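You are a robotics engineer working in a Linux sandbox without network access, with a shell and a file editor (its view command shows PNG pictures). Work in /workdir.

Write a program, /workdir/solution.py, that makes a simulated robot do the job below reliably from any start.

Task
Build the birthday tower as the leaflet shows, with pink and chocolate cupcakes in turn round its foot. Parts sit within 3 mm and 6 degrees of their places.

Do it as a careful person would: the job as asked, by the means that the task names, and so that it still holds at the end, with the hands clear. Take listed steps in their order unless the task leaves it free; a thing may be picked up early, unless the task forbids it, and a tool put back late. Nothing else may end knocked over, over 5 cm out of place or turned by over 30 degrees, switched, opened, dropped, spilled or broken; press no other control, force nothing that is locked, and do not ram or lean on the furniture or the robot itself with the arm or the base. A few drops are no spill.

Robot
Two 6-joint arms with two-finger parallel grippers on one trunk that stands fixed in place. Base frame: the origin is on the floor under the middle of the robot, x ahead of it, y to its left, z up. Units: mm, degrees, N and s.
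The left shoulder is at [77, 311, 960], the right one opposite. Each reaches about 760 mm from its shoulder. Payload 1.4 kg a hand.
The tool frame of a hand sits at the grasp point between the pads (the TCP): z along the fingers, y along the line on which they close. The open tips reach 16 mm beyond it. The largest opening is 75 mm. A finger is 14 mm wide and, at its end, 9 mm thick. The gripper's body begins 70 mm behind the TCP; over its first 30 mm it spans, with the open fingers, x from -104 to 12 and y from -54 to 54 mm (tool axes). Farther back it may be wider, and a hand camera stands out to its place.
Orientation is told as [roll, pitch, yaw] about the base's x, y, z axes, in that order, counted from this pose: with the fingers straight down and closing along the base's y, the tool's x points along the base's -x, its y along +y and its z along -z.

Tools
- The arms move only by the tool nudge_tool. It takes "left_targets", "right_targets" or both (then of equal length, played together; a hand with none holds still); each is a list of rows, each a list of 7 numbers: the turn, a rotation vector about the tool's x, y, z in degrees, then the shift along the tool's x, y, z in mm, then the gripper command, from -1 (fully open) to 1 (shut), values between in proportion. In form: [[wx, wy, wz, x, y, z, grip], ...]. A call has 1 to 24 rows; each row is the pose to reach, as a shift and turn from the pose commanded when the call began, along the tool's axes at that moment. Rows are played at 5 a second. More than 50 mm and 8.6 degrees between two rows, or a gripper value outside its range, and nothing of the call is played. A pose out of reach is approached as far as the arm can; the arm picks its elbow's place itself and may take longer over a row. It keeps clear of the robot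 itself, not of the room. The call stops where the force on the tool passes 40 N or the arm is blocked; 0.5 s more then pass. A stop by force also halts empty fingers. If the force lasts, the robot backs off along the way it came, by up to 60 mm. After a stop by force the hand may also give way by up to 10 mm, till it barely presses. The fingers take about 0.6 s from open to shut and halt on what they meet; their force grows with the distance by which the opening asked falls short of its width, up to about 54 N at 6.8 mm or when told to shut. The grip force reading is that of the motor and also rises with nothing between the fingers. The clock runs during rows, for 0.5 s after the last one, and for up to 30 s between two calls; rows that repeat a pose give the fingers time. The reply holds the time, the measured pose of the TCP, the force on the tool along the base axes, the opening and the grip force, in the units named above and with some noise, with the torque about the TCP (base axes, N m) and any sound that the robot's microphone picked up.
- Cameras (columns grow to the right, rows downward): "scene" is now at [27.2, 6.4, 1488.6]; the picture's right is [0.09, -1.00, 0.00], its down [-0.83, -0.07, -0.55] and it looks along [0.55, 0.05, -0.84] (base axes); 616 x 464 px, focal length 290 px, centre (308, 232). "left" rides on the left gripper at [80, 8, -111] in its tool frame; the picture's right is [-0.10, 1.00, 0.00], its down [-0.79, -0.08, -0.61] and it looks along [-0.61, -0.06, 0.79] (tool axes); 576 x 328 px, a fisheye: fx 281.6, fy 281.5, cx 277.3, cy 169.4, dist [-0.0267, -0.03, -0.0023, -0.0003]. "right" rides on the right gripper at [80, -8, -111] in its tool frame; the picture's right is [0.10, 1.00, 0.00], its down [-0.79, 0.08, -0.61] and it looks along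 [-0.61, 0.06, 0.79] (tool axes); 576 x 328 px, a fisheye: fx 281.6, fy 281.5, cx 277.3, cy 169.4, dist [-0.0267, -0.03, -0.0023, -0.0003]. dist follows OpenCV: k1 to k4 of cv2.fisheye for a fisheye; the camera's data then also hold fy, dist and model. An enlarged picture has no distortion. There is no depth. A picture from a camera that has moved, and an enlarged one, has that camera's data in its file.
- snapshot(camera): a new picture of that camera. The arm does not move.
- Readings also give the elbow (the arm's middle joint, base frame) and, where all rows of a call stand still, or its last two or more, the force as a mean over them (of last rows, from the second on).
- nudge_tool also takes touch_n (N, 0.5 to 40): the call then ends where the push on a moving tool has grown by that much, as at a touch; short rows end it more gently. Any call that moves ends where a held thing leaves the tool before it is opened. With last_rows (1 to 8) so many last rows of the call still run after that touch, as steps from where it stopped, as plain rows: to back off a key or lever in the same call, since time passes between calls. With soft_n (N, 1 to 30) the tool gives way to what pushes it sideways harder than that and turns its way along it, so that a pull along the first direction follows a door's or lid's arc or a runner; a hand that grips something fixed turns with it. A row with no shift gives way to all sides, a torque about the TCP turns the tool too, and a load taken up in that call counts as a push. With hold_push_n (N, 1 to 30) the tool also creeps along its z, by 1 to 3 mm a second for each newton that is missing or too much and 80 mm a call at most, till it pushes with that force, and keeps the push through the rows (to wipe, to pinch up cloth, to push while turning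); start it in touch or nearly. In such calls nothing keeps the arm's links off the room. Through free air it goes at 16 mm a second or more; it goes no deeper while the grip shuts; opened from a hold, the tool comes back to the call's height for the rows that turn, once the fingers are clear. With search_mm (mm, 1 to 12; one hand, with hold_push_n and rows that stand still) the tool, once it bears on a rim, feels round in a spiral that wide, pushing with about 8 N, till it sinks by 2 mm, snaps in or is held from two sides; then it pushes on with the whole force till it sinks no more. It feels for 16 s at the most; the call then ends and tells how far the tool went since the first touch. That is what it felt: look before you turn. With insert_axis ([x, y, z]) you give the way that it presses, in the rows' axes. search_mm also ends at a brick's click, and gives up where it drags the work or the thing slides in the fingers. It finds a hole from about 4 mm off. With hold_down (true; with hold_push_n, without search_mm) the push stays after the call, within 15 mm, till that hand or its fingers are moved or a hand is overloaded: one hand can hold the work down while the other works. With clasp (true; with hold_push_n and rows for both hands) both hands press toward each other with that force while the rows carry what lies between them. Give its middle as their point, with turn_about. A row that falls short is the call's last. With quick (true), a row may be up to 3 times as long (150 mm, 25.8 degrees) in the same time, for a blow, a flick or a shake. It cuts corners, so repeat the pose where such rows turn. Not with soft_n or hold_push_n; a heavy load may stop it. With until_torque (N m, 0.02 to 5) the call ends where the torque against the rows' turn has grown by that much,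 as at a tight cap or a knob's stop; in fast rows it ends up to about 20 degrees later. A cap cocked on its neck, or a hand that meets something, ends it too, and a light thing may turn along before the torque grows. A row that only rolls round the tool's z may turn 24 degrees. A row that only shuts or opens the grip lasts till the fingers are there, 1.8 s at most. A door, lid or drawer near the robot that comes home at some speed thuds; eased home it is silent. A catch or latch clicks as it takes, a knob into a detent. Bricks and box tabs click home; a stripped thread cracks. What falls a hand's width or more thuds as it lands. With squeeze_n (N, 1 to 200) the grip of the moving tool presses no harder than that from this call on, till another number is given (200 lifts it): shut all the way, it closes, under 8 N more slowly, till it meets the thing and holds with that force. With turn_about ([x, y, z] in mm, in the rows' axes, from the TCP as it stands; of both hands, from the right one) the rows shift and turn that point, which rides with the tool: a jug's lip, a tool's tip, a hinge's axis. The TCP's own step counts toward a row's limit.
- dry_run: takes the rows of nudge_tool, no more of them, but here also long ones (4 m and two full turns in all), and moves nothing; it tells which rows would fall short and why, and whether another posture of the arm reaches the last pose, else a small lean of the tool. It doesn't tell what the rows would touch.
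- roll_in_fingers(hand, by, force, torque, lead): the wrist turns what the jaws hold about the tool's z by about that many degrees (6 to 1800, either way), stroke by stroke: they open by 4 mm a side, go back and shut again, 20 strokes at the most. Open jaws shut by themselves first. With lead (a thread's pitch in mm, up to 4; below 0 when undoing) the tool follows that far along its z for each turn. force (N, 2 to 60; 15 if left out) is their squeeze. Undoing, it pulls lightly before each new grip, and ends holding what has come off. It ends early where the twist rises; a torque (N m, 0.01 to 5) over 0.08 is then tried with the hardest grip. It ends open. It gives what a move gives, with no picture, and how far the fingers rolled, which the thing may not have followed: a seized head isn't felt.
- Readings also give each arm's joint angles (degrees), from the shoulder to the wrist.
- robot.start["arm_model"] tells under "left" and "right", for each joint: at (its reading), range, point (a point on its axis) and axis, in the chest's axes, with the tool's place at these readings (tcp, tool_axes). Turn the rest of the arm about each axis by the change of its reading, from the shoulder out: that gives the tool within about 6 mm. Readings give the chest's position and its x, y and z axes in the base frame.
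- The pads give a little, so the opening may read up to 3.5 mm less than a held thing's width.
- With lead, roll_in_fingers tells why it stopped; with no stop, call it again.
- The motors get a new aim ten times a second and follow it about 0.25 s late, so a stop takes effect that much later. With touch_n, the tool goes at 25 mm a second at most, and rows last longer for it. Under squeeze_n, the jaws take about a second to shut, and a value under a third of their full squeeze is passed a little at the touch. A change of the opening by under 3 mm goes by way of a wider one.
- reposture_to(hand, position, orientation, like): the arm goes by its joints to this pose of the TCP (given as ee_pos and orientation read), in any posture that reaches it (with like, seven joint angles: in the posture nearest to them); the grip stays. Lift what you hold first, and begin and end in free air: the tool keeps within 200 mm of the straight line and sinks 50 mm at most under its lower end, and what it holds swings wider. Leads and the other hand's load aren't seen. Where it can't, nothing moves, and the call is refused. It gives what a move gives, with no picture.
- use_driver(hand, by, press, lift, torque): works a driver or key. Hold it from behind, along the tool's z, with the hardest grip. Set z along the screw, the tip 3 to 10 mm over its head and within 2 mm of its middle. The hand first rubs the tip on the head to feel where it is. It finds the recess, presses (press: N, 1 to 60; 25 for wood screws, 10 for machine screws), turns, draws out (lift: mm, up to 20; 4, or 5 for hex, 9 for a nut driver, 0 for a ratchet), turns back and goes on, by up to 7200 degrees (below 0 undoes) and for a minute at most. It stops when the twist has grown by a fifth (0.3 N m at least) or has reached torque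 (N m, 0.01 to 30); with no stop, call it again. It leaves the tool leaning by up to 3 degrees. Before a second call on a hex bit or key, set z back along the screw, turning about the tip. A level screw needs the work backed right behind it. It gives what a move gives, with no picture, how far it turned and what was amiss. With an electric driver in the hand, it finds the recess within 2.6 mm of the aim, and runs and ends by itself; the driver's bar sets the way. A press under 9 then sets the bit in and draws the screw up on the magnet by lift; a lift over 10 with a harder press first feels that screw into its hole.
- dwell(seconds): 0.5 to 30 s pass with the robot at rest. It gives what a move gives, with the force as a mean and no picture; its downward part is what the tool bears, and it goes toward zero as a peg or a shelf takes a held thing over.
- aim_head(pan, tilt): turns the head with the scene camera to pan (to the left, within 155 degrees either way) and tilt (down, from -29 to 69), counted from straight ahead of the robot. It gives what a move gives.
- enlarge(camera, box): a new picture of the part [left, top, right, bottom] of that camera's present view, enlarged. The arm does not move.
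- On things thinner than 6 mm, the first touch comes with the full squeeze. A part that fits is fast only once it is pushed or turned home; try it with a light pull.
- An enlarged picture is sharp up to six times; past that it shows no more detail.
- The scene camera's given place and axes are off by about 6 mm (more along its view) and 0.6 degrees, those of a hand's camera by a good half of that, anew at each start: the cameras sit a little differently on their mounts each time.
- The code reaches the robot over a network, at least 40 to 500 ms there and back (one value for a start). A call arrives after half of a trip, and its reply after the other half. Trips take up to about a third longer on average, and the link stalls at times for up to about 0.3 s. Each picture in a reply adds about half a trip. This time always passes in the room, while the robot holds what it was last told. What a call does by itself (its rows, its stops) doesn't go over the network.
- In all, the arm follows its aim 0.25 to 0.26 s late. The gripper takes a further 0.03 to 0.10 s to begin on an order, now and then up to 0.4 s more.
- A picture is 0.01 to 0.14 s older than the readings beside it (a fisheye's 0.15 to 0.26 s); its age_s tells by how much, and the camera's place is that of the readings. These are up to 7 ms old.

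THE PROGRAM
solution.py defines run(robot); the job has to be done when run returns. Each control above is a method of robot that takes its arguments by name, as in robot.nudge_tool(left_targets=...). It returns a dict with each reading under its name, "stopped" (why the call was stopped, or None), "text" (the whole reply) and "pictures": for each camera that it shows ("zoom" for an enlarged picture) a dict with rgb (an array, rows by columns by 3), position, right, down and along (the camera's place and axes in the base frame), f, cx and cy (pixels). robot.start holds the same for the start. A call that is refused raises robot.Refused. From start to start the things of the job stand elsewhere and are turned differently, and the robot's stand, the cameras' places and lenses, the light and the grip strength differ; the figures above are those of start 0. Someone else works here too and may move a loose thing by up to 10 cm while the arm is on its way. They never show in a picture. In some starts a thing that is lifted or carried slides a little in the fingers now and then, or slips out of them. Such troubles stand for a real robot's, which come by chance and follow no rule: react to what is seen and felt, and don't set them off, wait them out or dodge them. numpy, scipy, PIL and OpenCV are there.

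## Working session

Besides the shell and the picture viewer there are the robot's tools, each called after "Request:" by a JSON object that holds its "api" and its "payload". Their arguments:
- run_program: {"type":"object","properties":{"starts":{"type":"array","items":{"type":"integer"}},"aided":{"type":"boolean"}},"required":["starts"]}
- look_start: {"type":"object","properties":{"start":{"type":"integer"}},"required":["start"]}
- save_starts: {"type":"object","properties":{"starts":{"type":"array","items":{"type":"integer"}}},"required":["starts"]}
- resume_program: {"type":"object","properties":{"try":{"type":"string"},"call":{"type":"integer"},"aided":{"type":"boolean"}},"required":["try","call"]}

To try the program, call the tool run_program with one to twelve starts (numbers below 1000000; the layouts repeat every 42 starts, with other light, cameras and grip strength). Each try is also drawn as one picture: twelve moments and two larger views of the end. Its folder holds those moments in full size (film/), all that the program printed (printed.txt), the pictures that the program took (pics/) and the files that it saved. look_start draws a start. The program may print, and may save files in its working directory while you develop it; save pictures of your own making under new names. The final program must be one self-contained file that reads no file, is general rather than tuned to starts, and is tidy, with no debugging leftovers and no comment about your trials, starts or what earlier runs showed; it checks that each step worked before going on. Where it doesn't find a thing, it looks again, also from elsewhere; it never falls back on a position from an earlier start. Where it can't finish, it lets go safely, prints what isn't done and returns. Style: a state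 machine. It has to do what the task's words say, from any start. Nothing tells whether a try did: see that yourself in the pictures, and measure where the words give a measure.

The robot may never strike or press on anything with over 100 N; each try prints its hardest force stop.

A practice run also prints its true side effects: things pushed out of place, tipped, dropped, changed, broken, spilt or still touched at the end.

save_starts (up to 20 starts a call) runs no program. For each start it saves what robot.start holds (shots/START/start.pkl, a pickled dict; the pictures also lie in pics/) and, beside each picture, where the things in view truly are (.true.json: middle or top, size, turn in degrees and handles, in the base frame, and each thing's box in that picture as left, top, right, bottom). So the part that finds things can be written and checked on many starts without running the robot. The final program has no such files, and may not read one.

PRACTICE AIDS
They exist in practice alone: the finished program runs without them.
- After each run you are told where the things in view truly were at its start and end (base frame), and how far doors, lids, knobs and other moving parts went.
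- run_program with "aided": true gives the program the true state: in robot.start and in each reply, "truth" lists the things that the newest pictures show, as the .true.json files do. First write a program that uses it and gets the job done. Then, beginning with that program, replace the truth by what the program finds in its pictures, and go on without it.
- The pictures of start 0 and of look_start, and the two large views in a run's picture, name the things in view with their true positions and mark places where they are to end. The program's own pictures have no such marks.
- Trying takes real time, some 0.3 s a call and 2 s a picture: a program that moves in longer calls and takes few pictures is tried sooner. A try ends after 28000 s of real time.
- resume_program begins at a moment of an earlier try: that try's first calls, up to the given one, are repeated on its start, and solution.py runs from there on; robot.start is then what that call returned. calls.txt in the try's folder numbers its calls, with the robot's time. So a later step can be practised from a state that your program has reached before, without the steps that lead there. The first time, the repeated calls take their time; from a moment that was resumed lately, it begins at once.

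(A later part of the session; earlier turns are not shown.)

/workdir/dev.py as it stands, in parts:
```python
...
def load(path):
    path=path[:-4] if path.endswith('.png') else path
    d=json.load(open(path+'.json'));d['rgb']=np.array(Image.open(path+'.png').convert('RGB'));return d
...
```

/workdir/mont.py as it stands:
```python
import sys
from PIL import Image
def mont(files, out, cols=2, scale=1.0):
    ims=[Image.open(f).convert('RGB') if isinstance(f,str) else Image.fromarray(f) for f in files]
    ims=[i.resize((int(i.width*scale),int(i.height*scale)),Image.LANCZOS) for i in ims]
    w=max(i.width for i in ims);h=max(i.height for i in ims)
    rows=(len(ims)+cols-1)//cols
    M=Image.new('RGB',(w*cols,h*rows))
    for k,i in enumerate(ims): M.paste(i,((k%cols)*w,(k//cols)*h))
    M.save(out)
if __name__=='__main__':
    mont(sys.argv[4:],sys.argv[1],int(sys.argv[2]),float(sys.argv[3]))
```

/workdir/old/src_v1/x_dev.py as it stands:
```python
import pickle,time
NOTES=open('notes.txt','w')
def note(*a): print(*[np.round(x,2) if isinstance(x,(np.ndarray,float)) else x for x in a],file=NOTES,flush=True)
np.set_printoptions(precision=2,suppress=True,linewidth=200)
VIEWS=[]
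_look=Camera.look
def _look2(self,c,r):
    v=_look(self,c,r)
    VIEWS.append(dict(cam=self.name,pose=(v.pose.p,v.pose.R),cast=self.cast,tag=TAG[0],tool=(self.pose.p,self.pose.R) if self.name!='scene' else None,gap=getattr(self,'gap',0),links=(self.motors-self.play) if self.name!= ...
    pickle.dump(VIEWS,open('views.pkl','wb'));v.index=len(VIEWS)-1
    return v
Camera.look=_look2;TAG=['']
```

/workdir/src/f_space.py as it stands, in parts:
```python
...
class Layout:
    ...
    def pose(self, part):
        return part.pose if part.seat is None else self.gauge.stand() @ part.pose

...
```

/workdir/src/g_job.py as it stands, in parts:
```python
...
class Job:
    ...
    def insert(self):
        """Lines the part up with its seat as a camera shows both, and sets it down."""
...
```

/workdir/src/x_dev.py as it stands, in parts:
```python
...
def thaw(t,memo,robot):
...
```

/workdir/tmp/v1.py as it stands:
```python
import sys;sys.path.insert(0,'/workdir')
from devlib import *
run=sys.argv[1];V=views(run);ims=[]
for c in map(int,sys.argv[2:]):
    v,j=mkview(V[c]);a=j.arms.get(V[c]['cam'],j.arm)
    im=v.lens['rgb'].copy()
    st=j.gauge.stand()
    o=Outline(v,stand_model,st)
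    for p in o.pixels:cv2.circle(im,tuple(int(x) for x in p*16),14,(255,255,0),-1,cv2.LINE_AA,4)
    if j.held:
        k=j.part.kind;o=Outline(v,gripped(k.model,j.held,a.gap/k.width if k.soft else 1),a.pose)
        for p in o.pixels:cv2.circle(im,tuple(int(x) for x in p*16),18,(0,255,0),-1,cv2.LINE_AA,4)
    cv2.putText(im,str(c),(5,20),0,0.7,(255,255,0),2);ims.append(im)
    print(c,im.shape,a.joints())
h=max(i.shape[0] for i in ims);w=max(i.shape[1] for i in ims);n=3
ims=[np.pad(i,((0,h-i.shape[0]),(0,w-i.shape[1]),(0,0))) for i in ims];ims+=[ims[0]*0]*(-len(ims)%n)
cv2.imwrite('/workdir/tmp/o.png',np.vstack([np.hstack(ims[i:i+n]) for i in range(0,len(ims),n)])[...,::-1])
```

Request:
{"api": "run_program", "payload": {"starts": [42,45,46,48,43,44,47,49,51,55]}}

```text
start 42: the program ran to its end; ended at 362 s after 205 calls; force stops 0; side effects: none; picture: runs/044_start42/film.png
truly, at the start (base frame, mm): blue tower stand middle [583.0, 4.0, 759.0], turned -78.0 degrees; pink cupcake middle [454.0, 364.0, 769.0], turned 49.0 degrees; chocolate cupcake middle [457.0, 266.0, 769.0], turned 42.0 degrees; pink cupcake middle [533.0, 259.0, 769.0], turned 89.0 degrees; chocolate cupcake middle [540.0, 337.0, 769.0], turned 136.0 degrees; pink cupcake middle [616.0, 330.0, 769.0], turned -177.0 degrees; chocolate cupcake middle [609.0, 252.0, 769.0], turned -130.0 degrees; pink cupcake middle [691.0, 323.0, 769.0], turned -83.0 degrees; chocolate cupcake middle [684.0, 245.0, 769.0], turned -36.0 degrees; gold pillar middle [435.0, -209.0, 809.0], turned -75.0 degrees; striped candle middle [386.0, -222.0, 786.0], turned -75.0 degrees; gold pillar middle [447.0, -256.0, 809.0], turned -75.0 degrees; striped candle middle [399.0, -269.0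, 786.0], turned -75.0 degrees; gold pillar middle [459.0, -302.0, 809.0], turned -75.0 degrees; striped candle middle [411.0, -315.0, 786.0], turned -75.0 degrees; gold pillar middle [472.0, -349.0, 809.0], turned -75.0 degrees
truly, at the end (base frame, mm): blue tower stand middle [500.0, 4.0, 759.0], turned -75.0 degrees; pink cupcake middle [454.0, 364.0, 769.0], turned 49.0 degrees; chocolate cupcake middle [457.0, 266.0, 769.0], turned 42.0 degrees; pink cupcake middle [533.0, 259.0, 769.0], turned 89.0 degrees; chocolate cupcake middle [540.0, 337.0, 769.0], turned 136.0 degrees; pink cupcake middle [616.0, 330.0, 769.0], turned -177.0 degrees; chocolate cupcake middle [609.0, 252.0, 769.0], turned -130.0 degrees; pink cupcake middle [691.0, 323.0, 769.0], turned -83.0 degrees; chocolate cupcake middle [684.0, 245.0, 769.0], turned -36.0 degrees; gold pillar middle [523.0, 43.0, 809.0], turned -25.0 degrees; striped candle middle [386.0, -222.0, 786.0], turned -75.0 degrees; gold pillar middle [540.0, -18.0, 809.0], turned -7.0 degrees; striped candle middle [398.0, -269.0, 786.0], turned -75.0 degrees; gold pillar middle [461.0, 27.0, 809.0], turned 18.0 degrees; striped candle middle [411.0, -315.0, 786.0], turned -75.0 degrees; gold pillar middle [478.0, -35.0, 809.0], turned -35.0 degrees
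Setback: emulated slip.
Setback: emulated slip.
Not done: 4 of 4 (pink cupcake) not in place.
Not done: 4 of 4 (chocolate cupcake) not in place.
Not done: 1 of 1 (cake) not in place.
Not done: 4 of 4 (candle) not in place.

start 45: the program ran to its end; ended at 765 s after 426 calls; force stops 0; side effects: tw cupcake4 broken; picture: runs/044_start45/film.png
truly, at the start (base frame, mm): blue tower stand middle [496.0, -82.0, 759.0], turned 86.0 degrees; pink cupcake middle [378.0, 236.0, 769.0], turned 150.0 degrees; chocolate cupcake middle [410.0, 138.0, 769.0], turned 52.0 degrees; pink cupcake middle [486.0, 144.0, 769.0], turned 99.0 degrees; chocolate cupcake middle [480.0, 222.0, 769.0], turned 146.0 degrees; pink cupcake middle [555.0, 228.0, 769.0], turned -167.0 degrees; chocolate cupcake middle [563.0, 125.0, 769.0], turned -156.0 degrees; pink cupcake middle [639.0, 247.0, 769.0], turned -56.0 degrees; chocolate cupcake middle [641.0, 132.0, 769.0], turned -178.0 degrees; gold pillar middle [406.0, -294.0, 809.0], turned -94.0 degrees; striped candle middle [356.0, -291.0, 786.0], turned -94.0 degrees; gold pillar middle [403.0, -342.0, 809.0], turned -94.0 degrees; striped candle middle [353.0, -338.0, 786.0], turned -94.0 degrees; gold pillar middle [399.0, -390.0, 809.0], turned -94.0 degrees; striped candle middle [349.0, -386.0, 786.0], turned -94.0 degrees; gold pillar middle [396.0, -438.0, 809.0], turned -94.0 degrees
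truly, at the end (base frame, mm): blue tower stand middle [456.0, -57.0, 759.0], turned -53.0 degrees; pink cupcake middle [436.0, 210.0, 766.0], turned 59.0 degrees; chocolate cupcake middle [410.0, 138.0, 769.0], turned 52.0 degrees; pink cupcake middle [532.0, 3.0, 787.0], turned -139.0 degrees; chocolate cupcake middle [480.0, 222.0, 769.0], turned 146.0 degrees; pink cupcake middle [518.0, -135.0, 787.0], turned 46.0 degrees; chocolate cupcake middle [563.0, 125.0, 769.0], turned -156.0 degrees; pink cupcake middle [397.0, 21.0, 787.0], turned -90.0 degrees; chocolate cupcake middle [641.0, 132.0, 769.0], turned -178.0 degrees; gold pillar middle [450.0, -102.0, 809.0], turned -137.0 degrees; striped candle middle [356.0, -290.0, 786.0], turned -94.0 degrees; gold pillar middle [411.0, -51.0, 809.0], turned -156.0 degrees; striped candle middle [353.0, -338.0, 786.0], turned -94.0 degrees; gold pillar middle [501.0, -63.0, 809.0], turned -132.0 degrees; striped candle middle [349.0, -386.0, 786.0], turned -94.0 degrees; gold pillar middle [462.0, -12.0, 809.0], turned 174.0 degrees
Setback: emulated slip.
Setback: the left arm was held up: stopped in row 8 (left hand): the held thing left the tool; the commanded pose is now the measured one.
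Setback: the pink cupcake is not where it was.
Setback: the pink cupcake is not where it was.
Setback: the left arm was held up: stopped in row 1 (left hand): the held thing left the tool; the commanded pose is now the measured one.
Setback: the left arm was held up: stopped in row 3 (left hand): the held thing left the tool; the commanded pose is now the measured one.
Setback: emulated slip.
Not done: 1 of 4 (pink cupcake) not in place.
Not done: 4 of 4 (chocolate cupcake) not in place.
Not done: 1 of 1 (cake) not in place.
Not done: 4 of 4 (candle) not in place.

start 46: the program ran to its end; ended at 1547 s after 705 calls; force stops 0; side effects: none; picture: runs/044_start46/film.png
truly, at the start (base frame, mm): blue tower stand middle [528.0, 56.0, 759.0], turned 8.0 degrees; pink cupcake middle [419.0, 403.0, 769.0], turned -7.0 degrees; chocolate cupcake middle [409.0, 326.0, 769.0], turned 40.0 degrees; pink cupcake middle [484.0, 316.0, 769.0], turned 87.0 degrees; chocolate cupcake middle [495.0, 393.0, 769.0], turned 134.0 degrees; pink cupcake middle [570.0, 384.0, 769.0], turned -179.0 degrees; chocolate cupcake middle [560.0, 306.0, 769.0], turned -132.0 degrees; pink cupcake middle [663.0, 394.0, 769.0], turned 40.0 degrees; chocolate cupcake middle [635.0, 296.0, 769.0], turned -38.0 degrees; gold pillar middle [458.0, -170.0, 809.0], turned -94.0 degrees; striped candle middle [409.0, -167.0, 786.0], turned -94.0 degrees; gold pillar middle [455.0, -218.0, 809.0], turned -94.0 degrees; striped candle middle [406.0, -215.0, 786.0], turned -94.0 degrees; gold pillar middle [452.0, -266.0, 809.0], turned -94.0 degrees; striped candle middle [403.0, -263.0, 786.0], turned -94.0 degrees; gold pillar middle [449.0, -314.0, 809.0], turned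 -94.0 degrees
truly, at the end (base frame, mm): blue tower stand middle [485.0, 69.0, 759.0], turned 28.0 degrees; pink cupcake middle [400.0, 24.0, 787.0], turned -47.0 degrees; chocolate cupcake middle [579.0, 38.0, 787.0], turned -162.0 degrees; pink cupcake middle [439.0, 155.0, 787.0], turned 176.0 degrees; chocolate cupcake middle [455.0, -24.0, 787.0], turned -172.0 degrees; pink cupcake middle [532.0, -19.0, 787.0], turned -55.0 degrees; chocolate cupcake middle [393.0, 99.0, 787.0], turned -150.0 degrees; pink cupcake middle [573.0, 114.0, 787.0], turned 177.0 degrees; chocolate cupcake middle [513.0, 164.0, 787.0], turned -142.0 degrees; gold pillar middle [472.0, 26.0, 809.0], turned -72.0 degrees; striped candle middle [349.0, -136.0, 786.0], turned -163.0 degrees; gold pillar middle [448.0, 85.0, 810.0], turned -93.0 degrees; striped candle middle [344.0, -183.0, 786.0], turned -97.0 degrees; gold pillar middle [529.0, 57.0, 810.0], turned -92.0 degrees; striped candle middle [338.0, -231.0, 786.0], turned -97.0 degrees; gold pillar middle [498.0, 112.0, 810.0], turned -76.0 degrees
Setback: emulated slip.
Setback: emulated slip.
Setback: the right arm finds no clear way.
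Setback: the right arm finds no clear way.
Setback: the right arm finds no clear way.
Setback: the right arm finds no clear way.
Setback: the right arm finds no clear way.
Setback: the right hand does not come to rest in its place.
Setback: the candle does not go into its seat.
Setback: emulated slip.
Setback: the right arm finds no clear way.
Setback: the right arm finds no clear way.
Setback: the right arm finds no clear way.
Setback: the right arm finds no clear way.
Setback: the candle is not where it was.
Not done: 4 of 4 (candle) not in place.

start 48: the program ran to its end; ended at 1176 s after 608 calls; force stops 0; side effects: none; picture: runs/044_start48/film.png
truly, at the start (base frame, mm): blue tower stand middle [531.0, 29.0, 759.0], turned 91.0 degrees; pink cupcake middle [380.0, 338.0, 769.0], turned 1.0 degrees; chocolate cupcake middle [382.0, 260.0, 769.0], turned 48.0 degrees; pink cupcake middle [458.0, 261.0, 769.0], turned 95.0 degrees; chocolate cupcake middle [456.0, 339.0, 769.0], turned 142.0 degrees; pink cupcake middle [532.0, 341.0, 769.0], turned -171.0 degrees; chocolate cupcake middle [534.0, 263.0, 769.0], turned -124.0 degrees; pink cupcake middle [608.0, 343.0, 769.0], turned -77.0 degrees; chocolate cupcake middle [629.0, 265.0, 769.0], turned -124.0 degrees; gold pillar middle [407.0, -229.0, 809.0], turned -96.0 degrees; striped candle middle [358.0, -224.0, 786.0], turned -96.0 degrees; gold pillar middle [403.0, -276.0, 809.0], turned -96.0 degrees; striped candle middle [353.0, -271.0, 786.0], turned -96.0 degrees; gold pillar middle [398.0, -324.0, 809.0], turned -96.0 degrees; striped candle middle [348.0, -319.0, 786.0], turned -96.0 degrees; gold pillar middle [393.0, -372.0, 809.0], turned -96.0 degrees
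truly, at the end (base frame, mm): blue tower stand middle [427.0, -10.0, 759.0], turned 136.0 degrees; pink cupcake middle [358.0, -80.0, 787.0], turned -20.0 degrees; chocolate cupcake middle [525.0, -11.0, 787.0], turned -121.0 degrees; pink cupcake middle [357.0, 57.0, 787.0], turned 117.0 degrees; chocolate cupcake middle [428.0, -106.0, 787.0], turned -107.0 degrees; pink cupcake middle [497.0, -80.0, 787.0], turned -12.0 degrees; chocolate cupcake middle [329.0, -13.0, 787.0], turned -115.0 degrees; pink cupcake middle [496.0, 58.0, 787.0], turned 70.0 degrees; chocolate cupcake middle [426.0, 90.0, 787.0], turned 152.0 degrees; gold pillar middle [428.0, -55.0, 809.0], turned -27.0 degrees; striped candle middle [350.0, -250.0, 786.0], turned -74.0 degrees; gold pillar middle [382.0, -10.0, 809.0], turned -66.0 degrees; striped candle middle [343.0, -298.0, 786.0], turned -99.0 degrees; gold pillar middle [472.0, -9.0, 809.0], turned -75.0 degrees; striped candle middle [492.0, -243.0, 746.0], turned -152.0 degrees; gold pillar middle [426.0, 35.0, 809.0], turned -72.0 degrees
Setback: emulated slip.
Setback: emulated slip.
Setback: the right arm finds no clear way.
Setback: the right arm finds no clear way.
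Setback: the right arm was held up: out of reach.
Setback: the right arm was held up: out of reach.
Setback: the right hand does not come to rest in its place.
Setback: the right arm was held up: out of reach.
Setback: the right arm finds no clear way.
Setback: the right arm finds no clear way.
Setback: the right arm finds no clear way.
Setback: the right arm finds no clear way.
Setback: the right arm finds no clear way.
Setback: the right arm finds no clear way.
Setback: the right arm finds no clear way.
Setback: the right arm finds no clear way.
Setback: the right arm finds no clear way.
Setback: the right arm finds no clear way.
Not done: 3 of 4 (candle) not in place.

start 43: the program ran to its end; ended at 1054 s after 527 calls; force stops 0; side effects: tw cupcake3 on the floor; tw cupcake3 broken; picture: runs/044_start43/film.png
truly, at the start (base frame, mm): blue tower stand middle [373.0, -45.0, 759.0], turned -13.0 degrees; pink cupcake middle [317.0, 284.0, 769.0], turned -3.0 degrees; chocolate cupcake middle [313.0, 206.0, 769.0], turned 44.0 degrees; pink cupcake middle [389.0, 202.0, 769.0], turned 91.0 degrees; chocolate cupcake middle [393.0, 279.0, 769.0], turned 138.0 degrees; pink cupcake middle [469.0, 275.0, 769.0], turned -175.0 degrees; chocolate cupcake middle [459.0, 172.0, 769.0], turned -101.0 degrees; pink cupcake middle [549.0, 288.0, 769.0], turned 37.0 degrees; chocolate cupcake middle [541.0, 193.0, 769.0], turned -34.0 degrees; gold pillar middle [366.0, -261.0, 809.0], turned -100.0 degrees; striped candle middle [317.0, -252.0, 786.0], turned -100.0 degrees; gold pillar middle [358.0, -308.0, 809.0], turned -100.0 degrees; striped candle middle [309.0, -300.0, 786.0], turned -100.0 degrees; gold pillar middle [350.0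, -355.0, 809.0], turned -100.0 degrees; striped candle middle [301.0, -347.0, 786.0], turned -100.0 degrees; gold pillar middle [342.0, -403.0, 809.0], turned -100.0 degrees
truly, at the end (base frame, mm): blue tower stand middle [453.0, -9.0, 759.0], turned -94.0 degrees; pink cupcake middle [461.0, 89.0, 787.0], turned 171.0 degrees; chocolate cupcake middle [379.0, -74.0, 787.0], turned 125.0 degrees; pink cupcake middle [550.0, -15.0, 787.0], turned -135.0 degrees; chocolate cupcake middle [372.0, 922.0, 18.0], turned 177.0 degrees; pink cupcake middle [447.0, -106.0, 787.0], turned 27.0 degrees; chocolate cupcake middle [516.0, -84.0, 787.0], turned 52.0 degrees; pink cupcake middle [356.0, -2.0, 787.0], turned 150.0 degrees; chocolate cupcake middle [528.0, 57.0, 787.0], turned -162.0 degrees; gold pillar middle [424.0, 25.0, 809.0], turned -147.0 degrees; striped candle middle [317.0, -252.0, 786.0], turned -100.0 degrees; gold pillar middle [419.0, -38.0, 809.0], turned 170.0 degrees; striped candle middle [309.0, -300.0, 786.0], turned -100.0 degrees; gold pillar middle [487.0, 20.0, 809.0], turned 179.0 degrees; striped candle middle [301.0, -347.0, 786.0], turned -100.0 degrees; gold pillar middle [483.0, -43.0, 809.0], turned 178.0 degrees
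Setback: the left arm was held up: stopped in row 8 (left hand): the held thing left the tool; the commanded pose is now the measured one.
Setback: the left arm was held up: stopped in row 1 (left hand): the held thing left the tool; the commanded pose is now the measured one.
Setback: the left arm was held up: stopped in row 3 (left hand): the held thing left the tool; the commanded pose is now the measured one.
Setback: the chocolate cupcake slipped out.
Setback: no grip on a chocolate cupcake has room.
Setback: no grip on a chocolate cupcake has room.
Setback: no grip on a chocolate cupcake has room.
Setback: the left arm was held up: stopped in row 8 (left hand): the held thing left the tool; the commanded pose is now the measured one.
Setback: no grip on a chocolate cupcake has room.
Not done: 1 of 4 (chocolate cupcake) not in place.
Not done: 1 of 1 (cake) not in place.
Not done: 4 of 4 (candle) not in place.

start 44: the program ran to its end; ended at 873 s after 503 calls; force stops 0; side effects: none; picture: runs/044_start44/film.png
truly, at the start (base frame, mm): blue tower stand middle [477.0, 53.0, 759.0], turned -81.0 degrees; pink cupcake middle [386.0, 426.0, 769.0], turned -89.0 degrees; chocolate cupcake middle [359.0, 305.0, 769.0], turned -14.0 degrees; pink cupcake middle [453.0, 322.0, 769.0], turned 91.0 degrees; chocolate cupcake middle [457.0, 400.0, 769.0], turned 138.0 degrees; pink cupcake middle [532.0, 397.0, 769.0], turned -175.0 degrees; chocolate cupcake middle [526.0, 294.0, 769.0], turned -136.0 degrees; pink cupcake middle [608.0, 393.0, 769.0], turned -81.0 degrees; chocolate cupcake middle [605.0, 315.0, 769.0], turned -34.0 degrees; gold pillar middle [404.0, -154.0, 809.0], turned -85.0 degrees; striped candle middle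 [354.0, -158.0, 786.0], turned -85.0 degrees; gold pillar middle [408.0, -202.0, 809.0], turned -85.0 degrees; striped candle middle [358.0, -206.0, 786.0], turned -85.0 degrees; gold pillar middle [412.0, -250.0, 809.0], turned -85.0 degrees; striped candle middle [362.0, -254.0, 786.0], turned -85.0 degrees; gold pillar middle [416.0, -298.0, 809.0], turned -85.0 degrees
truly, at the end (base frame, mm): blue tower stand middle [452.0, 40.0, 759.0], turned -140.0 degrees; pink cupcake middle [527.0, 105.0, 787.0], turned 170.0 degrees; chocolate cupcake middle [446.0, -58.0, 787.0], turned 67.0 degrees; pink cupcake middle [390.0, 115.0, 787.0], turned -23.0 degrees; chocolate cupcake middle [551.0, 33.0, 787.0], turned -62.0 degrees; pink cupcake middle [517.0, -36.0, 787.0], turned -71.0 degrees; chocolate cupcake middle [459.0, 139.0, 787.0], turned 131.0 degrees; pink cupcake middle [378.0, -25.0, 787.0], turned 7.0 degrees; chocolate cupcake middle [353.0, 50.0, 787.0], turned -38.0 degrees; gold pillar middle [407.0, 44.0, 809.0], turned -137.0 degrees; striped candle middle [480.0, 38.0, 948.0], turned -70.0 degrees; gold pillar middle [456.0, 85.0, 809.0], turned -167.0 degrees; striped candle middle [454.0, 68.0, 948.0], turned -61.0 degrees; gold pillar middle [449.0, -5.0, 809.0], turned -170.0 degrees; striped candle middle [424.0, 42.0, 948.0], turned -50.0 degrees; gold pillar middle [497.0, 37.0, 809.0], turned -167.0 degrees
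The tower is built.

start 47: the program ran to its end; ended at 854 s after 495 calls; force stops 0; side effects: none; picture: runs/044_start47/film.png
truly, at the start (base frame, mm): blue tower stand middle [495.0, 41.0, 759.0], turned -85.0 degrees; pink cupcake middle [339.0, 331.0, 769.0], turned 0.0 degrees; chocolate cupcake middle [379.0, 263.0, 769.0], turned 59.0 degrees; pink cupcake middle [453.0, 280.0, 769.0], turned 106.0 degrees; chocolate cupcake middle [436.0, 356.0, 769.0], turned 153.0 degrees; pink cupcake middle [511.0, 372.0, 769.0], turned -160.0 degrees; chocolate cupcake middle [527.0, 296.0, 769.0], turned -113.0 degrees; pink cupcake middle [585.0, 388.0, 769.0], turned -66.0 degrees; chocolate cupcake middle [602.0, 312.0, 769.0], turned -19.0 degrees; gold pillar middle [428.0, -194.0, 809.0], turned -106.0 degrees; striped candle middle [380.0, -179.0, 786.0], turned -106.0 degrees; gold pillar middle [415.0, -240.0, 809.0], turned -106.0 degrees; striped candle middle [367.0, -226.0, 786.0], turned -106.0 degrees; gold pillar middle [401.0, -286.0, 809.0], turned -106.0 degrees; striped candle middle [353.0, -272.0, 786.0], turned -106.0 degrees; gold pillar middle [388.0, -332.0, 809.0], turned -106.0 degrees
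truly, at the end (base frame, mm): blue tower stand middle [439.0, -19.0, 759.0], turned -45.0 degrees; pink cupcake middle [370.0, -87.0, 787.0], turned -75.0 degrees; chocolate cupcake middle [536.0, -20.0, 787.0], turned -106.0 degrees; pink cupcake middle [369.0, 50.0, 787.0], turned 127.0 degrees; chocolate cupcake middle [438.0, -117.0, 787.0], turned -127.0 degrees; pink cupcake middle [509.0, -90.0, 787.0], turned -17.0 degrees; chocolate cupcake middle [341.0, -17.0, 787.0], turned -115.0 degrees; pink cupcake middle [509.0, 48.0, 787.0], turned 34.0 degrees; chocolate cupcake middle [438.0, 80.0, 787.0], turned -111.0 degrees; gold pillar middle [439.0, -64.0, 809.0], turned -42.0 degrees; striped candle middle [411.0, -18.0, 948.0], turned -90.0 degrees; gold pillar middle [394.0, -19.0, 809.0], turned -73.0 degrees; striped candle middle [440.0, -46.0, 948.0], turned -91.0 degrees; gold pillar middle [485.0, -19.0, 809.0], turned -76.0 degrees; striped candle middle [440.0, 10.0, 948.0], turned -73.0 degrees; gold pillar middle [439.0, 27.0, 809.0], turned -68.0 degrees
Setback: the stand is not where it was.
The tower is built.

start 49: the program ran to its end; ended at 907 s after 502 calls; force stops 0; side effects: none; picture: runs/044_start49/film.png
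truly, at the start (base frame, mm): blue tower stand middle [505.0, -45.0, 759.0], turned 90.0 degrees; pink cupcake middle [437.0, 281.0, 769.0], turned 8.0 degrees; chocolate cupcake middle [447.0, 204.0, 769.0], turned 55.0 degrees; pink cupcake middle [522.0, 214.0, 769.0], turned 102.0 degrees; chocolate cupcake middle [512.0, 291.0, 769.0], turned 149.0 degrees; pink cupcake middle [587.0, 301.0, 769.0], turned -164.0 degrees; chocolate cupcake middle [598.0, 224.0, 769.0], turned -117.0 degrees; pink cupcake middle [663.0, 311.0, 769.0], turned -70.0 degrees; chocolate cupcake middle [697.0, 215.0, 769.0], turned 83.0 degrees; gold pillar middle [487.0, -289.0, 809.0], turned -94.0 degrees; striped candle middle [437.0, -285.0, 786.0], turned -94.0 degrees; gold pillar middle [483.0, -337.0, 809.0], turned -94.0 degrees; striped candle middle [433.0, -333.0, 786.0], turned -94.0 degrees; gold pillar middle [480.0, -385.0, 809.0], turned -94.0 degrees; striped candle middle [430.0, -381.0, 786.0], turned -94.0 degrees; gold pillar middle [476.0, -433.0, 809.0], turned -94.0 degrees
truly, at the end (base frame, mm): blue tower stand middle [499.0, -8.0, 759.0], turned 140.0 degrees; pink cupcake middle [436.0, -83.0, 787.0], turned -51.0 degrees; chocolate cupcake middle [596.0, 0.0, 787.0], turned -106.0 degrees; pink cupcake middle [423.0, 54.0, 787.0], turned -168.0 degrees; chocolate cupcake middle [506.0, -106.0, 787.0], turned -101.0 degrees; pink cupcake middle [574.0, -72.0, 787.0], turned -39.0 degrees; chocolate cupcake middle [401.0, -16.0, 787.0], turned -114.0 degrees; pink cupcake middle [563.0, 66.0, 787.0], turned 106.0 degrees; chocolate cupcake middle [489.0, 91.0, 787.0], turned 32.0 degrees; gold pillar middle [495.0, 38.0, 809.0], turned 52.0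 degrees; striped candle middle [472.0, -10.0, 948.0], turned -59.0 degrees; gold pillar middle [544.0, -4.0, 809.0], turned 44.0 degrees; striped candle middle [502.0, -35.0, 948.0], turned -54.0 degrees; gold pillar middle [454.0, -12.0, 809.0], turned 52.0 degrees; striped candle middle [497.0, 21.0, 948.0], turned -48.0 degrees; gold pillar middle [504.0, -53.0, 809.0], turned 11.0 degrees
Setback: another cupcake has been put beside it.
The tower is built.

start 51: the program ran to its end; ended at 1163 s after 614 calls; force stops 0; side effects: none; picture: runs/044_start51/film.png
truly, at the start (base frame, mm): blue tower stand middle [563.0, -50.0, 759.0], turned 8.0 degrees; pink cupcake middle [455.0, 315.0, 769.0], turned 79.0 degrees; chocolate cupcake middle [450.0, 226.0, 769.0], turned -31.0 degrees; pink cupcake middle [537.0, 208.0, 769.0], turned 86.0 degrees; chocolate cupcake middle [543.0, 305.0, 769.0], turned 78.0 degrees; pink cupcake middle [623.0, 298.0, 769.0], turned 82.0 degrees; chocolate cupcake middle [612.0, 198.0, 769.0], turned -133.0 degrees; pink cupcake middle [699.0, 264.0, 769.0], turned -86.0 degrees; chocolate cupcake middle [688.0, 187.0, 769.0], turned -39.0 degrees; gold pillar middle [499.0, -249.0, 809.0], turned -78.0 degrees; striped candle middle [450.0, -260.0, 786.0], turned -78.0 degrees; gold pillar middle [509.0, -296.0, 809.0], turned -78.0 degrees; striped candle middle [460.0, -307.0, 786.0], turned -78.0 degrees; gold pillar middle [519.0, -343.0, 809.0], turned -78.0 degrees; striped candle middle [470.0, -354.0, 786.0], turned -78.0 degrees; gold pillar middle [529.0, -390.0, 809.0], turned -78.0 degrees
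truly, at the end (base frame, mm): blue tower stand middle [536.0, -20.0, 759.0], turned 51.0 degrees; pink cupcake middle [472.0, -96.0, 787.0], turned 71.0 degrees; chocolate cupcake middle [631.0, -11.0, 787.0], turned 166.0 degrees; pink cupcake middle [459.0, 41.0, 787.0], turned 118.0 degrees; chocolate cupcake middle [545.0, -117.0, 787.0], turned 173.0 degrees; pink cupcake middle [611.0, -81.0, 787.0], turned -131.0 degrees; chocolate cupcake middle [438.0, -29.0, 787.0], turned -119.0 degrees; pink cupcake middle [596.0, 57.0, 787.0], turned 83.0 degrees; chocolate cupcake middle [524.0, 78.0, 787.0], turned -79.0 degrees; gold pillar middle [531.0, 25.0, 809.0], turned 8.0 degrees; striped candle middle [565.0, -16.0, 948.0], turned -57.0 degrees; gold pillar middle [581.0, -15.0, 809.0], turned 18.0 degrees; striped candle middle [533.0, 9.0, 948.0], turned -43.0 degrees; gold pillar middle [490.0, -25.0, 809.0], turned 49.0 degrees; striped candle middle [540.0, -48.0, 948.0], turned -40.0 degrees; gold pillar middle [540.0, -65.0, 809.0], turned 6.0 degrees
Setback: the right hand does not come to rest in its place.
Setback: the cake does not go into its seat.
The tower is built.

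start 55: the program ran to its end; ended at 863 s after 522 calls; force stops 0; side effects: none; picture: runs/044_start55/film.png
truly, at the start (base frame, mm): blue tower stand middle [452.0, -115.0, 759.0], turned -95.0 degrees; pink cupcake middle [367.0, 233.0, 769.0], turned 0.0 degrees; chocolate cupcake middle [366.0, 155.0, 769.0], turned 47.0 degrees; pink cupcake middle [442.0, 155.0, 769.0], turned 94.0 degrees; chocolate cupcake middle [443.0, 233.0, 769.0], turned 141.0 degrees; pink cupcake middle [519.0, 233.0, 769.0], turned -172.0 degrees; chocolate cupcake middle [518.0, 155.0, 769.0], turned -125.0 degrees; pink cupcake middle [595.0, 259.0, 769.0], turned -42.0 degrees; chocolate cupcake middle [594.0, 154.0, 769.0], turned -31.0 degrees; gold pillar middle [387.0, -294.0, 809.0], turned -93.0 degrees; striped candle middle [337.0, -292.0, 786.0], turned -93.0 degrees; gold pillar middle [385.0, -342.0, 809.0], turned -93.0 degrees; striped candle middle [335.0, -340.0, 786.0], turned -93.0 degrees; gold pillar middle [382.0, -390.0, 809.0], turned -93.0 degrees; striped candle middle [332.0, -387.0, 786.0], turned -93.0 degrees; gold pillar middle [380.0, -438.0, 809.0], turned -93.0 degrees
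truly, at the end (base frame, mm): blue tower stand middle [449.0, -47.0, 759.0], turned -42.0 degrees; pink cupcake middle [385.0, -119.0, 787.0], turned 6.0 degrees; chocolate cupcake middle [454.0, -144.0, 787.0], turned 169.0 degrees; pink cupcake middle [375.0, 18.0, 787.0], turned 136.0 degrees; chocolate cupcake middle [548.0, -42.0, 787.0], turned -23.0 degrees; pink cupcake middle [523.0, -113.0, 787.0], turned -10.0 degrees; chocolate cupcake middle [445.0, 51.0, 787.0], turned 165.0 degrees; pink cupcake middle [514.0, 24.0, 787.0], turned 78.0 degrees; chocolate cupcake middle [351.0, -50.0, 787.0], turned -26.0 degrees; gold pillar middle [446.0, -2.0, 809.0], turned 48.0 degrees; striped candle middle [422.0, -48.0, 948.0], turned -57.0 degrees; gold pillar middle [494.0, -44.0, 809.0], turned 36.0 degrees; striped candle middle [451.0, -74.0, 948.0], turned -51.0 degrees; gold pillar middle [403.0, -49.0, 809.0], turned 58.0 degrees; striped candle middle [478.0, -44.0, 948.0], turned -44.0 degrees; gold pillar middle [451.0, -92.0, 809.0], turned 17.0 degrees
Setback: the left arm was held up: stopped in row 7 (left hand): the held thing left the tool; the commanded pose is now the measured one.
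The tower is built.
```

```bash
cd /workdir && for s in 43 45 55; do echo == $s; grep -v -e "stops so far" -e seated -e STOPPED -e "stand " -e "survey [cp]" runs/044_start$s/notes.txt | grep -B7 -A6 -E "trouble|slipped" | grep -v -e "TEXT stopped" -e "SETBACK the left arm was" -e "STATE" | sed 's/(left hand): the held thing left the tool; the commanded pose is now the measured one//' | cut -c1-170; done
```

```text
== 43
294 521 plan chocolate cupcake [386.06 282.58 744.  ] 0 6.7 25.0
297 528 part 0.97 [-0.66  0.86 -0.1   0.08  0.04 -0.11]
300 533   settle 2 [-1.69  0.62 -1.86] [-0.26  0.04  0.19] [ 0.02 -0.31  0.03]
301 535 gap 40.6 [ 1.18  0.14  0.55 -0.01 -0.65  0.02]
302 537 trouble stopped in row 8  [ 1.57  1.87 18.38  0.24 -0.15 -0.2 ] 8 [  3.57  11.25 133.06   7.99  89.56  -1.97]
313 546 fallen (0.97, 0.97, [535.0, 198.0, 744.0], 0) (0.81, 0.81, [452.0, 175.0, 745.0], 0) (0.64, 0.64, [385.0, 286.0, 744.0], 0) (0.91, 0.91, [552.0, 206.0, 759.0], 73
313 546 plan chocolate cupcake [385.27 286.18 744.  ] 0 6.7 25.0
316 573 part 0.66 [-1.21  0.31  0.96  0.04  0.01 -1.81]
318 577   settle 1 [-2.23  0.84 -1.3 ] [ 0.34 -0.1  -0.68] [-0.23 -0.56 -0.12]
319 580 gap 33.9 [ 0.7  -1.08 -0.6  -0.37 -0.66 -0.19]
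320 580 trouble stopped in row 1  [ 4.49  2.59 66.85 -0.05 -1.12  0.03] 8 [  4.61  19.62 135.99  -1.57  96.47  12.03]
322 583 trouble stopped in row 3  [ 4.26  0.11 28.93 -0.02 -0.76  0.05] 5 [  4.66  19.03 135.9   -1.11  96.44  12.06]
329 589 carry 6.27 1.0
330 607 TEXT heard: thud, thud
332 609 SETBACK the chocolate cupcake slipped out
344 621 fallen (0.97, 0.97, [534.0, 197.0, 745.0], 0) (0.88, 0.88, [452.0, 175.0, 744.0], 0) (0.93, 0.93, [552.0, 206.0, 759.0], 73) (0.81, 0.81, [470.0, 182.0, 759.0], 7
346 642 fallen
348 646 fallen
--
443 865 plan chocolate cupcake [534.82 197.5  744.  ] 1 6.96 35.0
446 872 part 0.93 [-1.19  0.72  0.88 -0.   -0.02  3.57]
447 874   settle 0 [-0.71 -0.36  0.3 ] [-0.71 -0.36  0.3 ] [ 0.06  0.15 -0.23]
448 877 gap 39.7 [-3.34  0.03 -0.73  0.11  0.56 -0.27]
449 880 trouble stopped in row 8  [ 3.23 -1.59 11.23 -0.33 -1.22 -0.03] 8 [ 12.28  33.28 101.11   7.78  87.43  -4.59]
460 890 fallen (1.0, 1.0, [533.0, 198.0, 744.0], 0) (0.91, 0.91, [551.0, 205.0, 758.0], 72)
462 912 fallen
== 45
203 348 plan pink cupcake [555.95 226.63 744.  ] 1 6.92 35.0
207 356 part 0.84 [ 1.6  -0.19 -1.08  0.    0.01 -0.06]
210 361   settle 2 [-0.87  1.79 -1.02] [ 0.5  -0.26  0.25] [-0.52 -0.27 -0.28]
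211 363 gap 40.3 [ 1.17 -0.68  0.58 -0.62 -0.44 -0.39]
212 365 trouble stopped in row 8  [ 3.98 -0.3  15.5  -0.09 -1.13  0.08] 8 [ 7.88 38.94 93.68 14.46 89.6   1.24]
223 374 fallen (0.76, 0.76, [639.0, 246.0, 744.0], 0) (0.54, 0.54, [555.0, 229.0, 745.0], 0) (0.54, 0.54, [624.0, 233.0, 757.0], 77)
225 388 fallen
--
289 515 plan pink cupcake [554.57 225.17 744.  ] 1 6.92 35.0
292 521 part 0.57 [ 2.8  -2.33 -1.22  0.01 -0.03 14.57]
295 526   settle 2 [0.26 1.48 0.22] [-0.2  -0.23  0.08] [-0.48 -0.06 -0.37]
296 528 gap 34.2 [ 1.12 -0.94  0.73 -0.67 -0.4  -0.47]
297 529 trouble stopped in row 1  [ 4.86  1.88 68.47 -0.1  -1.04  0.23] 8 [  5.82  46.43  94.2    8.58  77.35 -17.25]
299 532 trouble stopped in row 3  [ 4.55 -1.12 33.64 -0.07 -1.21  0.01] 5 [  5.65  46.47  93.87   9.22  77.27 -17.29]
307 538 fallen (0.83, 0.83, [639.0, 247.0, 745.0], 0) (0.54, 0.54, [620.0, 231.0, 761.0], 77)
307 538 carry 6.45 0.03
== 55
373 612 plan chocolate cupcake [594.76 153.4  744.  ] 1 6.7 25.0
376 620 part 1.0 [ 0.28 -0.49 -0.06  0.    0.02  2.38]
377 622   settle 0 [-0.28  0.01 -1.26] [-0.28  0.01 -1.26] [-0.01 -0.06 -0.05]
378 624 gap 39.1 [-3.1   1.33 -2.16  0.33  0.58  0.03]
379 626 trouble stopped in row 7  [ 0.3   0.05 27.66 -0.04 -0.31  0.07] 8 [15.91 58.91 55.62 39.1  91.46  1.53]
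390 636 fallen (0.98, 0.98, [592.0, 153.0, 744.0], 0) (0.83, 0.83, [611.0, 158.0, 759.0], 73) (0.52, 0.52, [578.0, -612.0, 758.0], 77)
390 636 plan chocolate cupcake [592.78 153.21 744.  ] 1 6.7 25.0
```

```bash
cd /workdir && export OMP_NUM_THREADS=1 && ls runs/044_start43 | head -20; sed -n 300,306p runs/044_start43/calls.txt | cut -c1-300; cat > tmp/a5.py <<'E'
import sys;sys.path.insert(0,'/workdir')
from devlib import *
for run,cs in (('044_start43',(301,306,449,453)),('044_start45',(212,216)),('044_start55',(379,383)),('043_start9',(207,211))):
    S=pickle.load(open(f'/workdir/runs/{run}/states.pkl','rb'))
    for c in sorted(S):
        if any(abs(c-k)<=2 for k in cs):
            for n,t in S[c]:
                j=thaw(t,{},None);a=j.arms['left'];print(run,c,n,a.pose.p,a.gap,a.squeeze)
E
python tmp/a5.py; python tmp/v1.py 044_start43 297 316 446 >/dev/null; cp tmp/o.png tmp/o1.png;  python tmp/v1.py 044_start45 207 292 >/dev/null; python -c "
import cv2,numpy as np
cv2.imwrite('/workdir/tmp/o.png',cv2.resize(np.vstack([cv2.imread('/workdir/tmp/o1.png'),cv2.imread('/workdir/tmp/o.png')]),None,fx=.75,fy=.75,interpolation=cv2.INTER_AREA))"
```

```text
calls.txt
film
film.png
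notes.txt
pics
printed.txt
solution.py
states.pkl
views.pkl
300 533.0 s nudge_tool
301 534.8 s nudge_tool
302 536.9 s nudge_tool
303 538.6 s dwell
304 539.8 s nudge_tool
305 541.5 s nudge_tool
306 545.6 s nudge_tool
044_start43 302 recover [385.15 282.94 817.04] 38.0 0.0
044_start43 305 survey [380.09 283.16 837.57] 48.6 0.0
044_start43 449 recover [534.02 198.63 828.62] 34.1 0.1
044_start43 452 survey [533.63 198.64 852.55] 47.9 0.0
044_start45 212 recover [553.47 227.28 821.92] 34.1 0.0
044_start45 215 survey [552.73 227.42 842.26] 48.6 0.2
044_start55 379 recover [598.9  150.78 813.2 ] 34.9 0.0
044_start55 382 survey [594.03 152.15 825.09] 48.9 0.1
043_start9 207 recover [618.35 302.77 823.35] 35.3 0.0
043_start9 210 survey [617.97 303.04 845.96] 49.4 0.1
```

View /workdir/tmp/o.png

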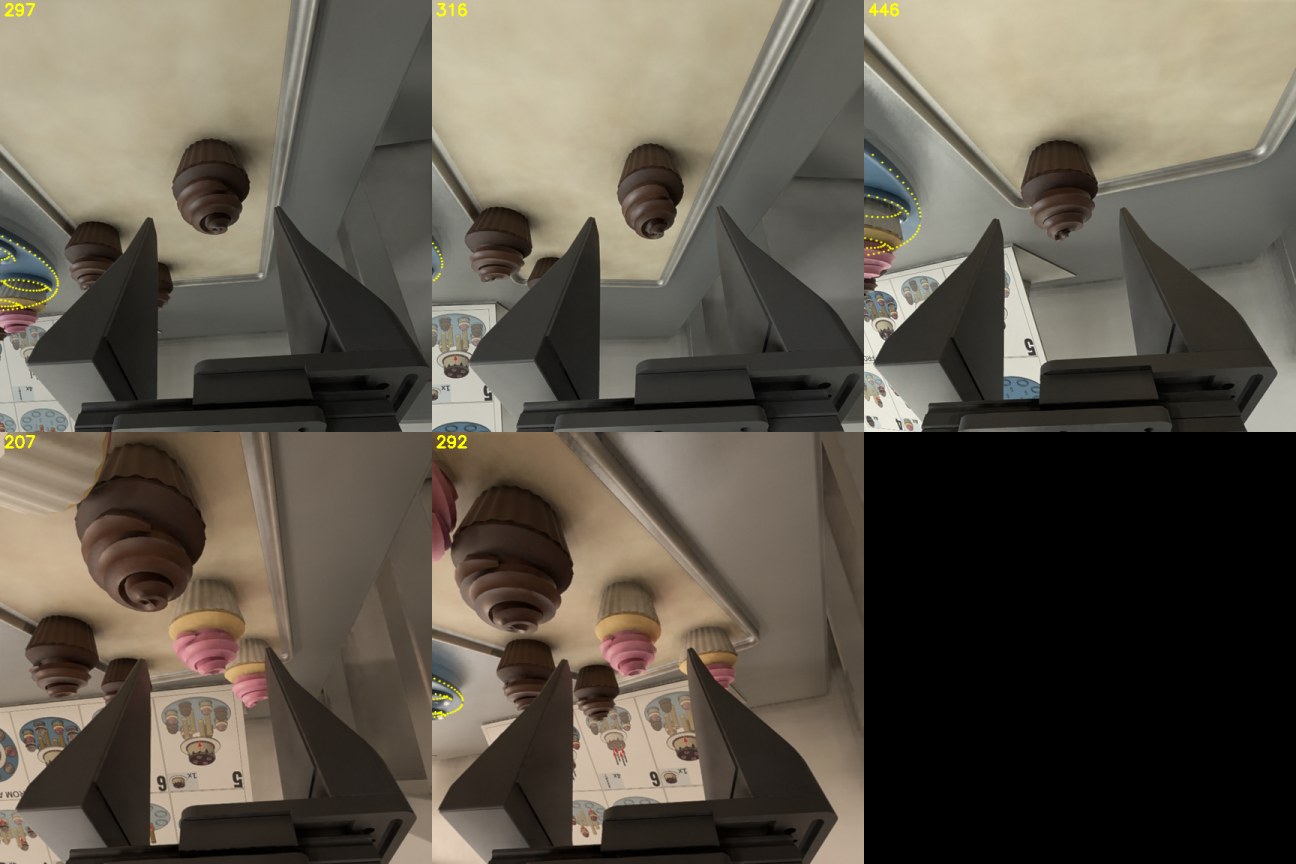

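```bash
cd /workdir && ls runs | tr '\n' ' '; for d in runs/0[234]*; do [ -f $d/notes.txt ] || continue; sq=$(grep -o "width=45[^)]*squeeze=[0-9.]*" $d/solution.py 2>/dev/null| grep -o "squeeze=.*"); pn=$(grep -c "def pinch" $d/solution.py 2>/dev/null); g=$(awk '$3=="gap" && $4>25 && $4<47{printf "%s", $4; p=1;next} p&&$3=="held"{printf "/%s ", $NF; p=0} p&&($3=="trouble"||$3=="DROP"||$3=="SETBACK"){printf "/%s ", substr($3,1,4); p=0}' $d/notes.txt); [ -n "$g" ] && echo "${d#runs/} $sq $pn: $g"; done | cut -c1-190
```

```text
001_start0 003_start0 004_start0 005_start1 005_start10 005_start13 005_start14 005_start16 005_start19 005_start2 005_start3 005_start5 005_start7 005_start8 005_start9 006_start2 006_start3 006_start5 007_start2 008_start2 009_start2 010_start2 011_start0 011_start11 011_start12 011_start15 011_start17 011_start18 011_start2 011_start4 011_start5 011_start6 011_start8 011_start9 012_start2 013_start2 014_start2 015_start2 016_start2 017_start2 017_start8 018_start2 019_start2 020_start0 020_start2 021_start2 022_start2 023_start2 024_start2 025_start2 026_start2 027_start2 028_start2 029_start0 029_start11 029_start4 029_start6 030_start2 031_start0 031_start1 031_start10 031_start11 031_start12 031_start3 031_start4 031_start5 031_start6 031_start7 031_start8 031_start9 032_start2 033_start12 034_start12 035_start12 036_start12 037_start1 037_start10 037_start13 037_start14 037_start15 037_start16 037_start17 037_start18 037_start19 037_start2 037_start5 037_start9 038_start9 039_start9 040_start1 041_start1 042_start13 043_start13 043_start17 043_start18 043_start19 043_start2 043_start42 043_start45 043_start46 043_start48 043_start9 044_start42 044_start43 044_start44 044_start45 044_start46 044_start47 044_start48 044_start49 044_start51 044_start55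 020_start0 squeeze=4 0: 39.0/38.8 40.4/38.9 39.8/39.1 39.5/38.1 
020_start2 squeeze=4 0: 39.7/36.3 39.3/39.3 39.7/36.4 39.7/39.7 38.8/38.9 39.8/39.5 
021_start2 squeeze=4 0: 39.2/39.2 39.7/39.7 
022_start2 squeeze=4 0: 38.1
023_start2 squeeze=4 0: 40.4/37.6 41.1/39.2 
029_start0 squeeze=4 0: 39.6/35.0 39.7/37.9 39.8/39.6 39.5/39.5 
029_start11 squeeze=4 0: 39.9/39.8 39.9/39.9 39.5/39.5 39.2/34.7 
029_start4 squeeze=4 0: 39.5/39.5 39.4/39.6 39.4/39.5 40.7/37.2 39.7/39.7 39.8/39.8 38.1/38.1 39.0/38.7 
031_start0 squeeze=4 0: 39.5/39.5 38.5/37.1 39.5/39.8 39.7/39.7 
031_start1 squeeze=4 0: 39.7/39.8 39.0/39.0 39.7/39.7 42.5/35.5 39.6/39.6 39.6/39.6 39.7/39.7 39.6/39.6 
031_start10 squeeze=4 0: 40.3/38.7 39.2/39.7 40.6/38.3 40.0/40.0 38.4/38.4 40.0/40.0 39.4/39.4 38.8/39.0 
031_start11 squeeze=4 0: 38.8/39.0 39.3/36.2 39.1/39.1 38.6/38.6 39.1/36.0 39.3/39.3 39.9/37.5 39.9/36.9 
031_start12 squeeze=4 0: 40.0/40.0 39.0/36.2 39.1/39.7 39.2/38.9 
031_start3 squeeze=4 0: 39.7/38.1 41.2/39.4 40.5/39.3 41.3/35.3 39.7/36.3 40.7/36.8 40.0/38.3 
031_start4 squeeze=4 0: 39.5/39.5 39.3/39.3 39.2/39.4 40.6/36.6 39.6/39.5 40.2/40.3 39.3/36.1 40.0/40.0 
031_start6 squeeze=4 0: 39.6/39.6 37.9/38.3 39.2/39.5 39.3/39.3 39.8/39.5 39.5/39.5 39.8/39.8 40.6/40.7 
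031_start7 squeeze=4 0: 39.3/37.9 39.4/39.3 39.5/39.5 39.6/39.6 39.6/39.6 39.7/35.6 39.8/38.0 38.7/35.6 
031_start8 squeeze=4 0: 39.4/39.4 39.3/39.3 39.2/39.2 41.1/39.1 39.1/39.1 39.8/39.8 39.5/39.6 39.9/38.0 
031_start9 squeeze=4 0: 38.9/38.9 39.8/36.9 39.9/34.3 39.8/39.8 38.3/38.2 39.5/39.5 42.6/39.0 40.2/40.1 
037_start1 squeeze=4 0: 39.5/39.5 39.6/35.8 39.1/39.1 40.6/36.2 39.0/36.5 39.4/39.6 39.7/39.8 39.3/39.2 
037_start10 squeeze=4 0: 39.4/36.0 39.4/39.4 39.4/39.4 39.3/39.8 39.3/39.3 40.3/37.5 39.7/39.5 39.6/39.6 
037_start13 squeeze=4 0: 39.5/34.9 39.8/40.0 39.4/39.4 40.7/35.1 40.2/38.2 39.7/39.4 40.6/38.1 39.0/39.0 
037_start14 squeeze=4 0: 39.4/40.0 39.4/39.4 39.6/36.1 39.5/39.5 39.8/39.6 39.8/39.6 39.8/39.8 39.2/39.1 
037_start15 squeeze=4 0: 39.3/39.3 38.7/38.7 40.3/38.2 37.7/37.3 39.4/39.4 39.4/39.4 39.5/39.8 39.7/39.7 
037_start16 squeeze=4 0: 38.9/38.9 40.7/39.0 40.5/37.8 40.0/39.9 39.3/36.2 40.6/40.6 40.4/36.5 39.1/39.1 
037_start17 squeeze=4 0: 39.2/39.2 40.1/40.1 39.3/39.3 37.5/37.4 39.5/39.5 39.5/40.0 40.0/40.0 40.4/40.4 
037_start18 squeeze=4 0: 38.9/36.5 39.3/36.2 38.2/38.2 40.5/36.9 
037_start19 squeeze=4 0: 39.6/39.2 37.8/38.0 39.1/39.0 39.6/39.9 
037_start2 squeeze=4 0: 39.3/39.3 39.4/39.5 39.1/39.1 39.9/39.9 38.6/38.6 39.6/39.6 39.4/36.0 
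037_start5 squeeze=4 0: 40.1/37.3 38.9/38.9 39.5/39.5 39.4/35.8 40.9/37.5 39.8/39.8 39.6/35.4 39.6/39.5 
037_start9 squeeze=4 0: 39.5/SETB 39.8/37.9 38.9/38.9 39.7/39.8 
043_start13 squeeze=4 1: 39.4/36.4 40.5/40.5 39.6/39.4 38.4/37.8 39.0/39.0 40.8/37.5 39.6/39.6 38.1/38.1 
043_start17 squeeze=4 1: 39.5/39.5 39.5/39.5 38.4/37.5 40.3/37.2 38.2/38.2 39.8/39.5 39.8/39.8 40.1/40.1 
043_start18 squeeze=4 1: 39.6/39.6 39.2/39.2 39.4/39.5 37.5/36.6 39.9/39.8 40.8/36.9 39.4/39.6 39.4/39.4 
043_start19 squeeze=4 1: 40.9/36.3 39.2/39.2 39.2/39.4 39.1/39.0 39.4/39.4 35.9/36.3 39.3/39.3 37.8/37.8 
043_start2 squeeze=4 1: 40.0/38.1 39.1/39.1 39.3/39.3 38.2/37.6 39.4/39.4 39.6/39.6 39.3/39.3 39.5/39.5 
043_start45 squeeze=4 1: 39.3/DROP 39.9/39.8 39.9/DROP 39.6/39.4 39.6/39.6 
043_start46 squeeze=4 1: 39.6/DROP 39.3/39.3 39.6/DROP 40.0/40.0 38.7/38.7 41.2/38.2 39.8/DROP 39.8/39.8 39.5/DROP 38.8/35.8 39.4/39.3 
043_start48 squeeze=4 1: 38.6/37.2 38.7/38.7 38.3/38.3 39.6/39.8 40.7/36.4 40.6/DROP 
043_start9 squeeze=4 1: 40.1/37.9 40.0/40.0 39.6/trou 40.0/36.5 39.4/39.5 
044_start43 squeeze=4 1: 39.7/37.6 39.3/36.0 40.1/36.9 40.4/35.7 40.1/37.1 40.6/trou 33.9/trou 39.7/35.7 39.7/trou 39.4/37.8 
044_start44 squeeze=4 1: 39.4/39.4 41.0/39.1 39.0/38.1 39.6/39.7 39.5/38.0 40.4/40.4 38.1/38.1 40.5/39.8 
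044_start45 squeeze=4 1: 39.7/DROP 40.6/40.3 40.3/trou 34.2/trou 39.7/DROP 38.5/37.3 
044_start46 squeeze=4 1: 40.3/37.1 39.1/DROP 40.6/39.3 40.1/37.3 40.7/35.9 40.2/40.4 39.3/39.3 39.3/36.2 39.4/39.4 
044_start47 squeeze=4 1: 38.9/39.3 39.8/39.8 40.5/36.9 37.7/37.7 39.0/34.8 39.5/39.5 40.6/37.7 39.4/39.4 
044_start48 squeeze=4 1: 39.3/39.3 38.9/36.3 40.1/37.2 39.5/39.4 39.3/39.3 39.2/39.2 40.5/36.2 39.9/39.9 
044_start49 squeeze=4 1: 39.4/39.4 40.1/39.6 39.4/36.4 39.6/39.6 38.6/37.3 38.2/38.2 39.8/39.8 39.0/39.0 
044_start51 squeeze=4 1: 38.9/38.9 39.7/39.7 39.7/35.9 39.5/39.5 38.9/38.9 39.1/37.8 39.5/39.3 39.8/39.9 
044_start55 squeeze=4 1: 39.3/37.7 40.2/40.4 39.6/39.6 39.9/39.9 38.0/38.0 39.6/39.6 39.6/39.1 39.1/trou 40.6/37.1 
```

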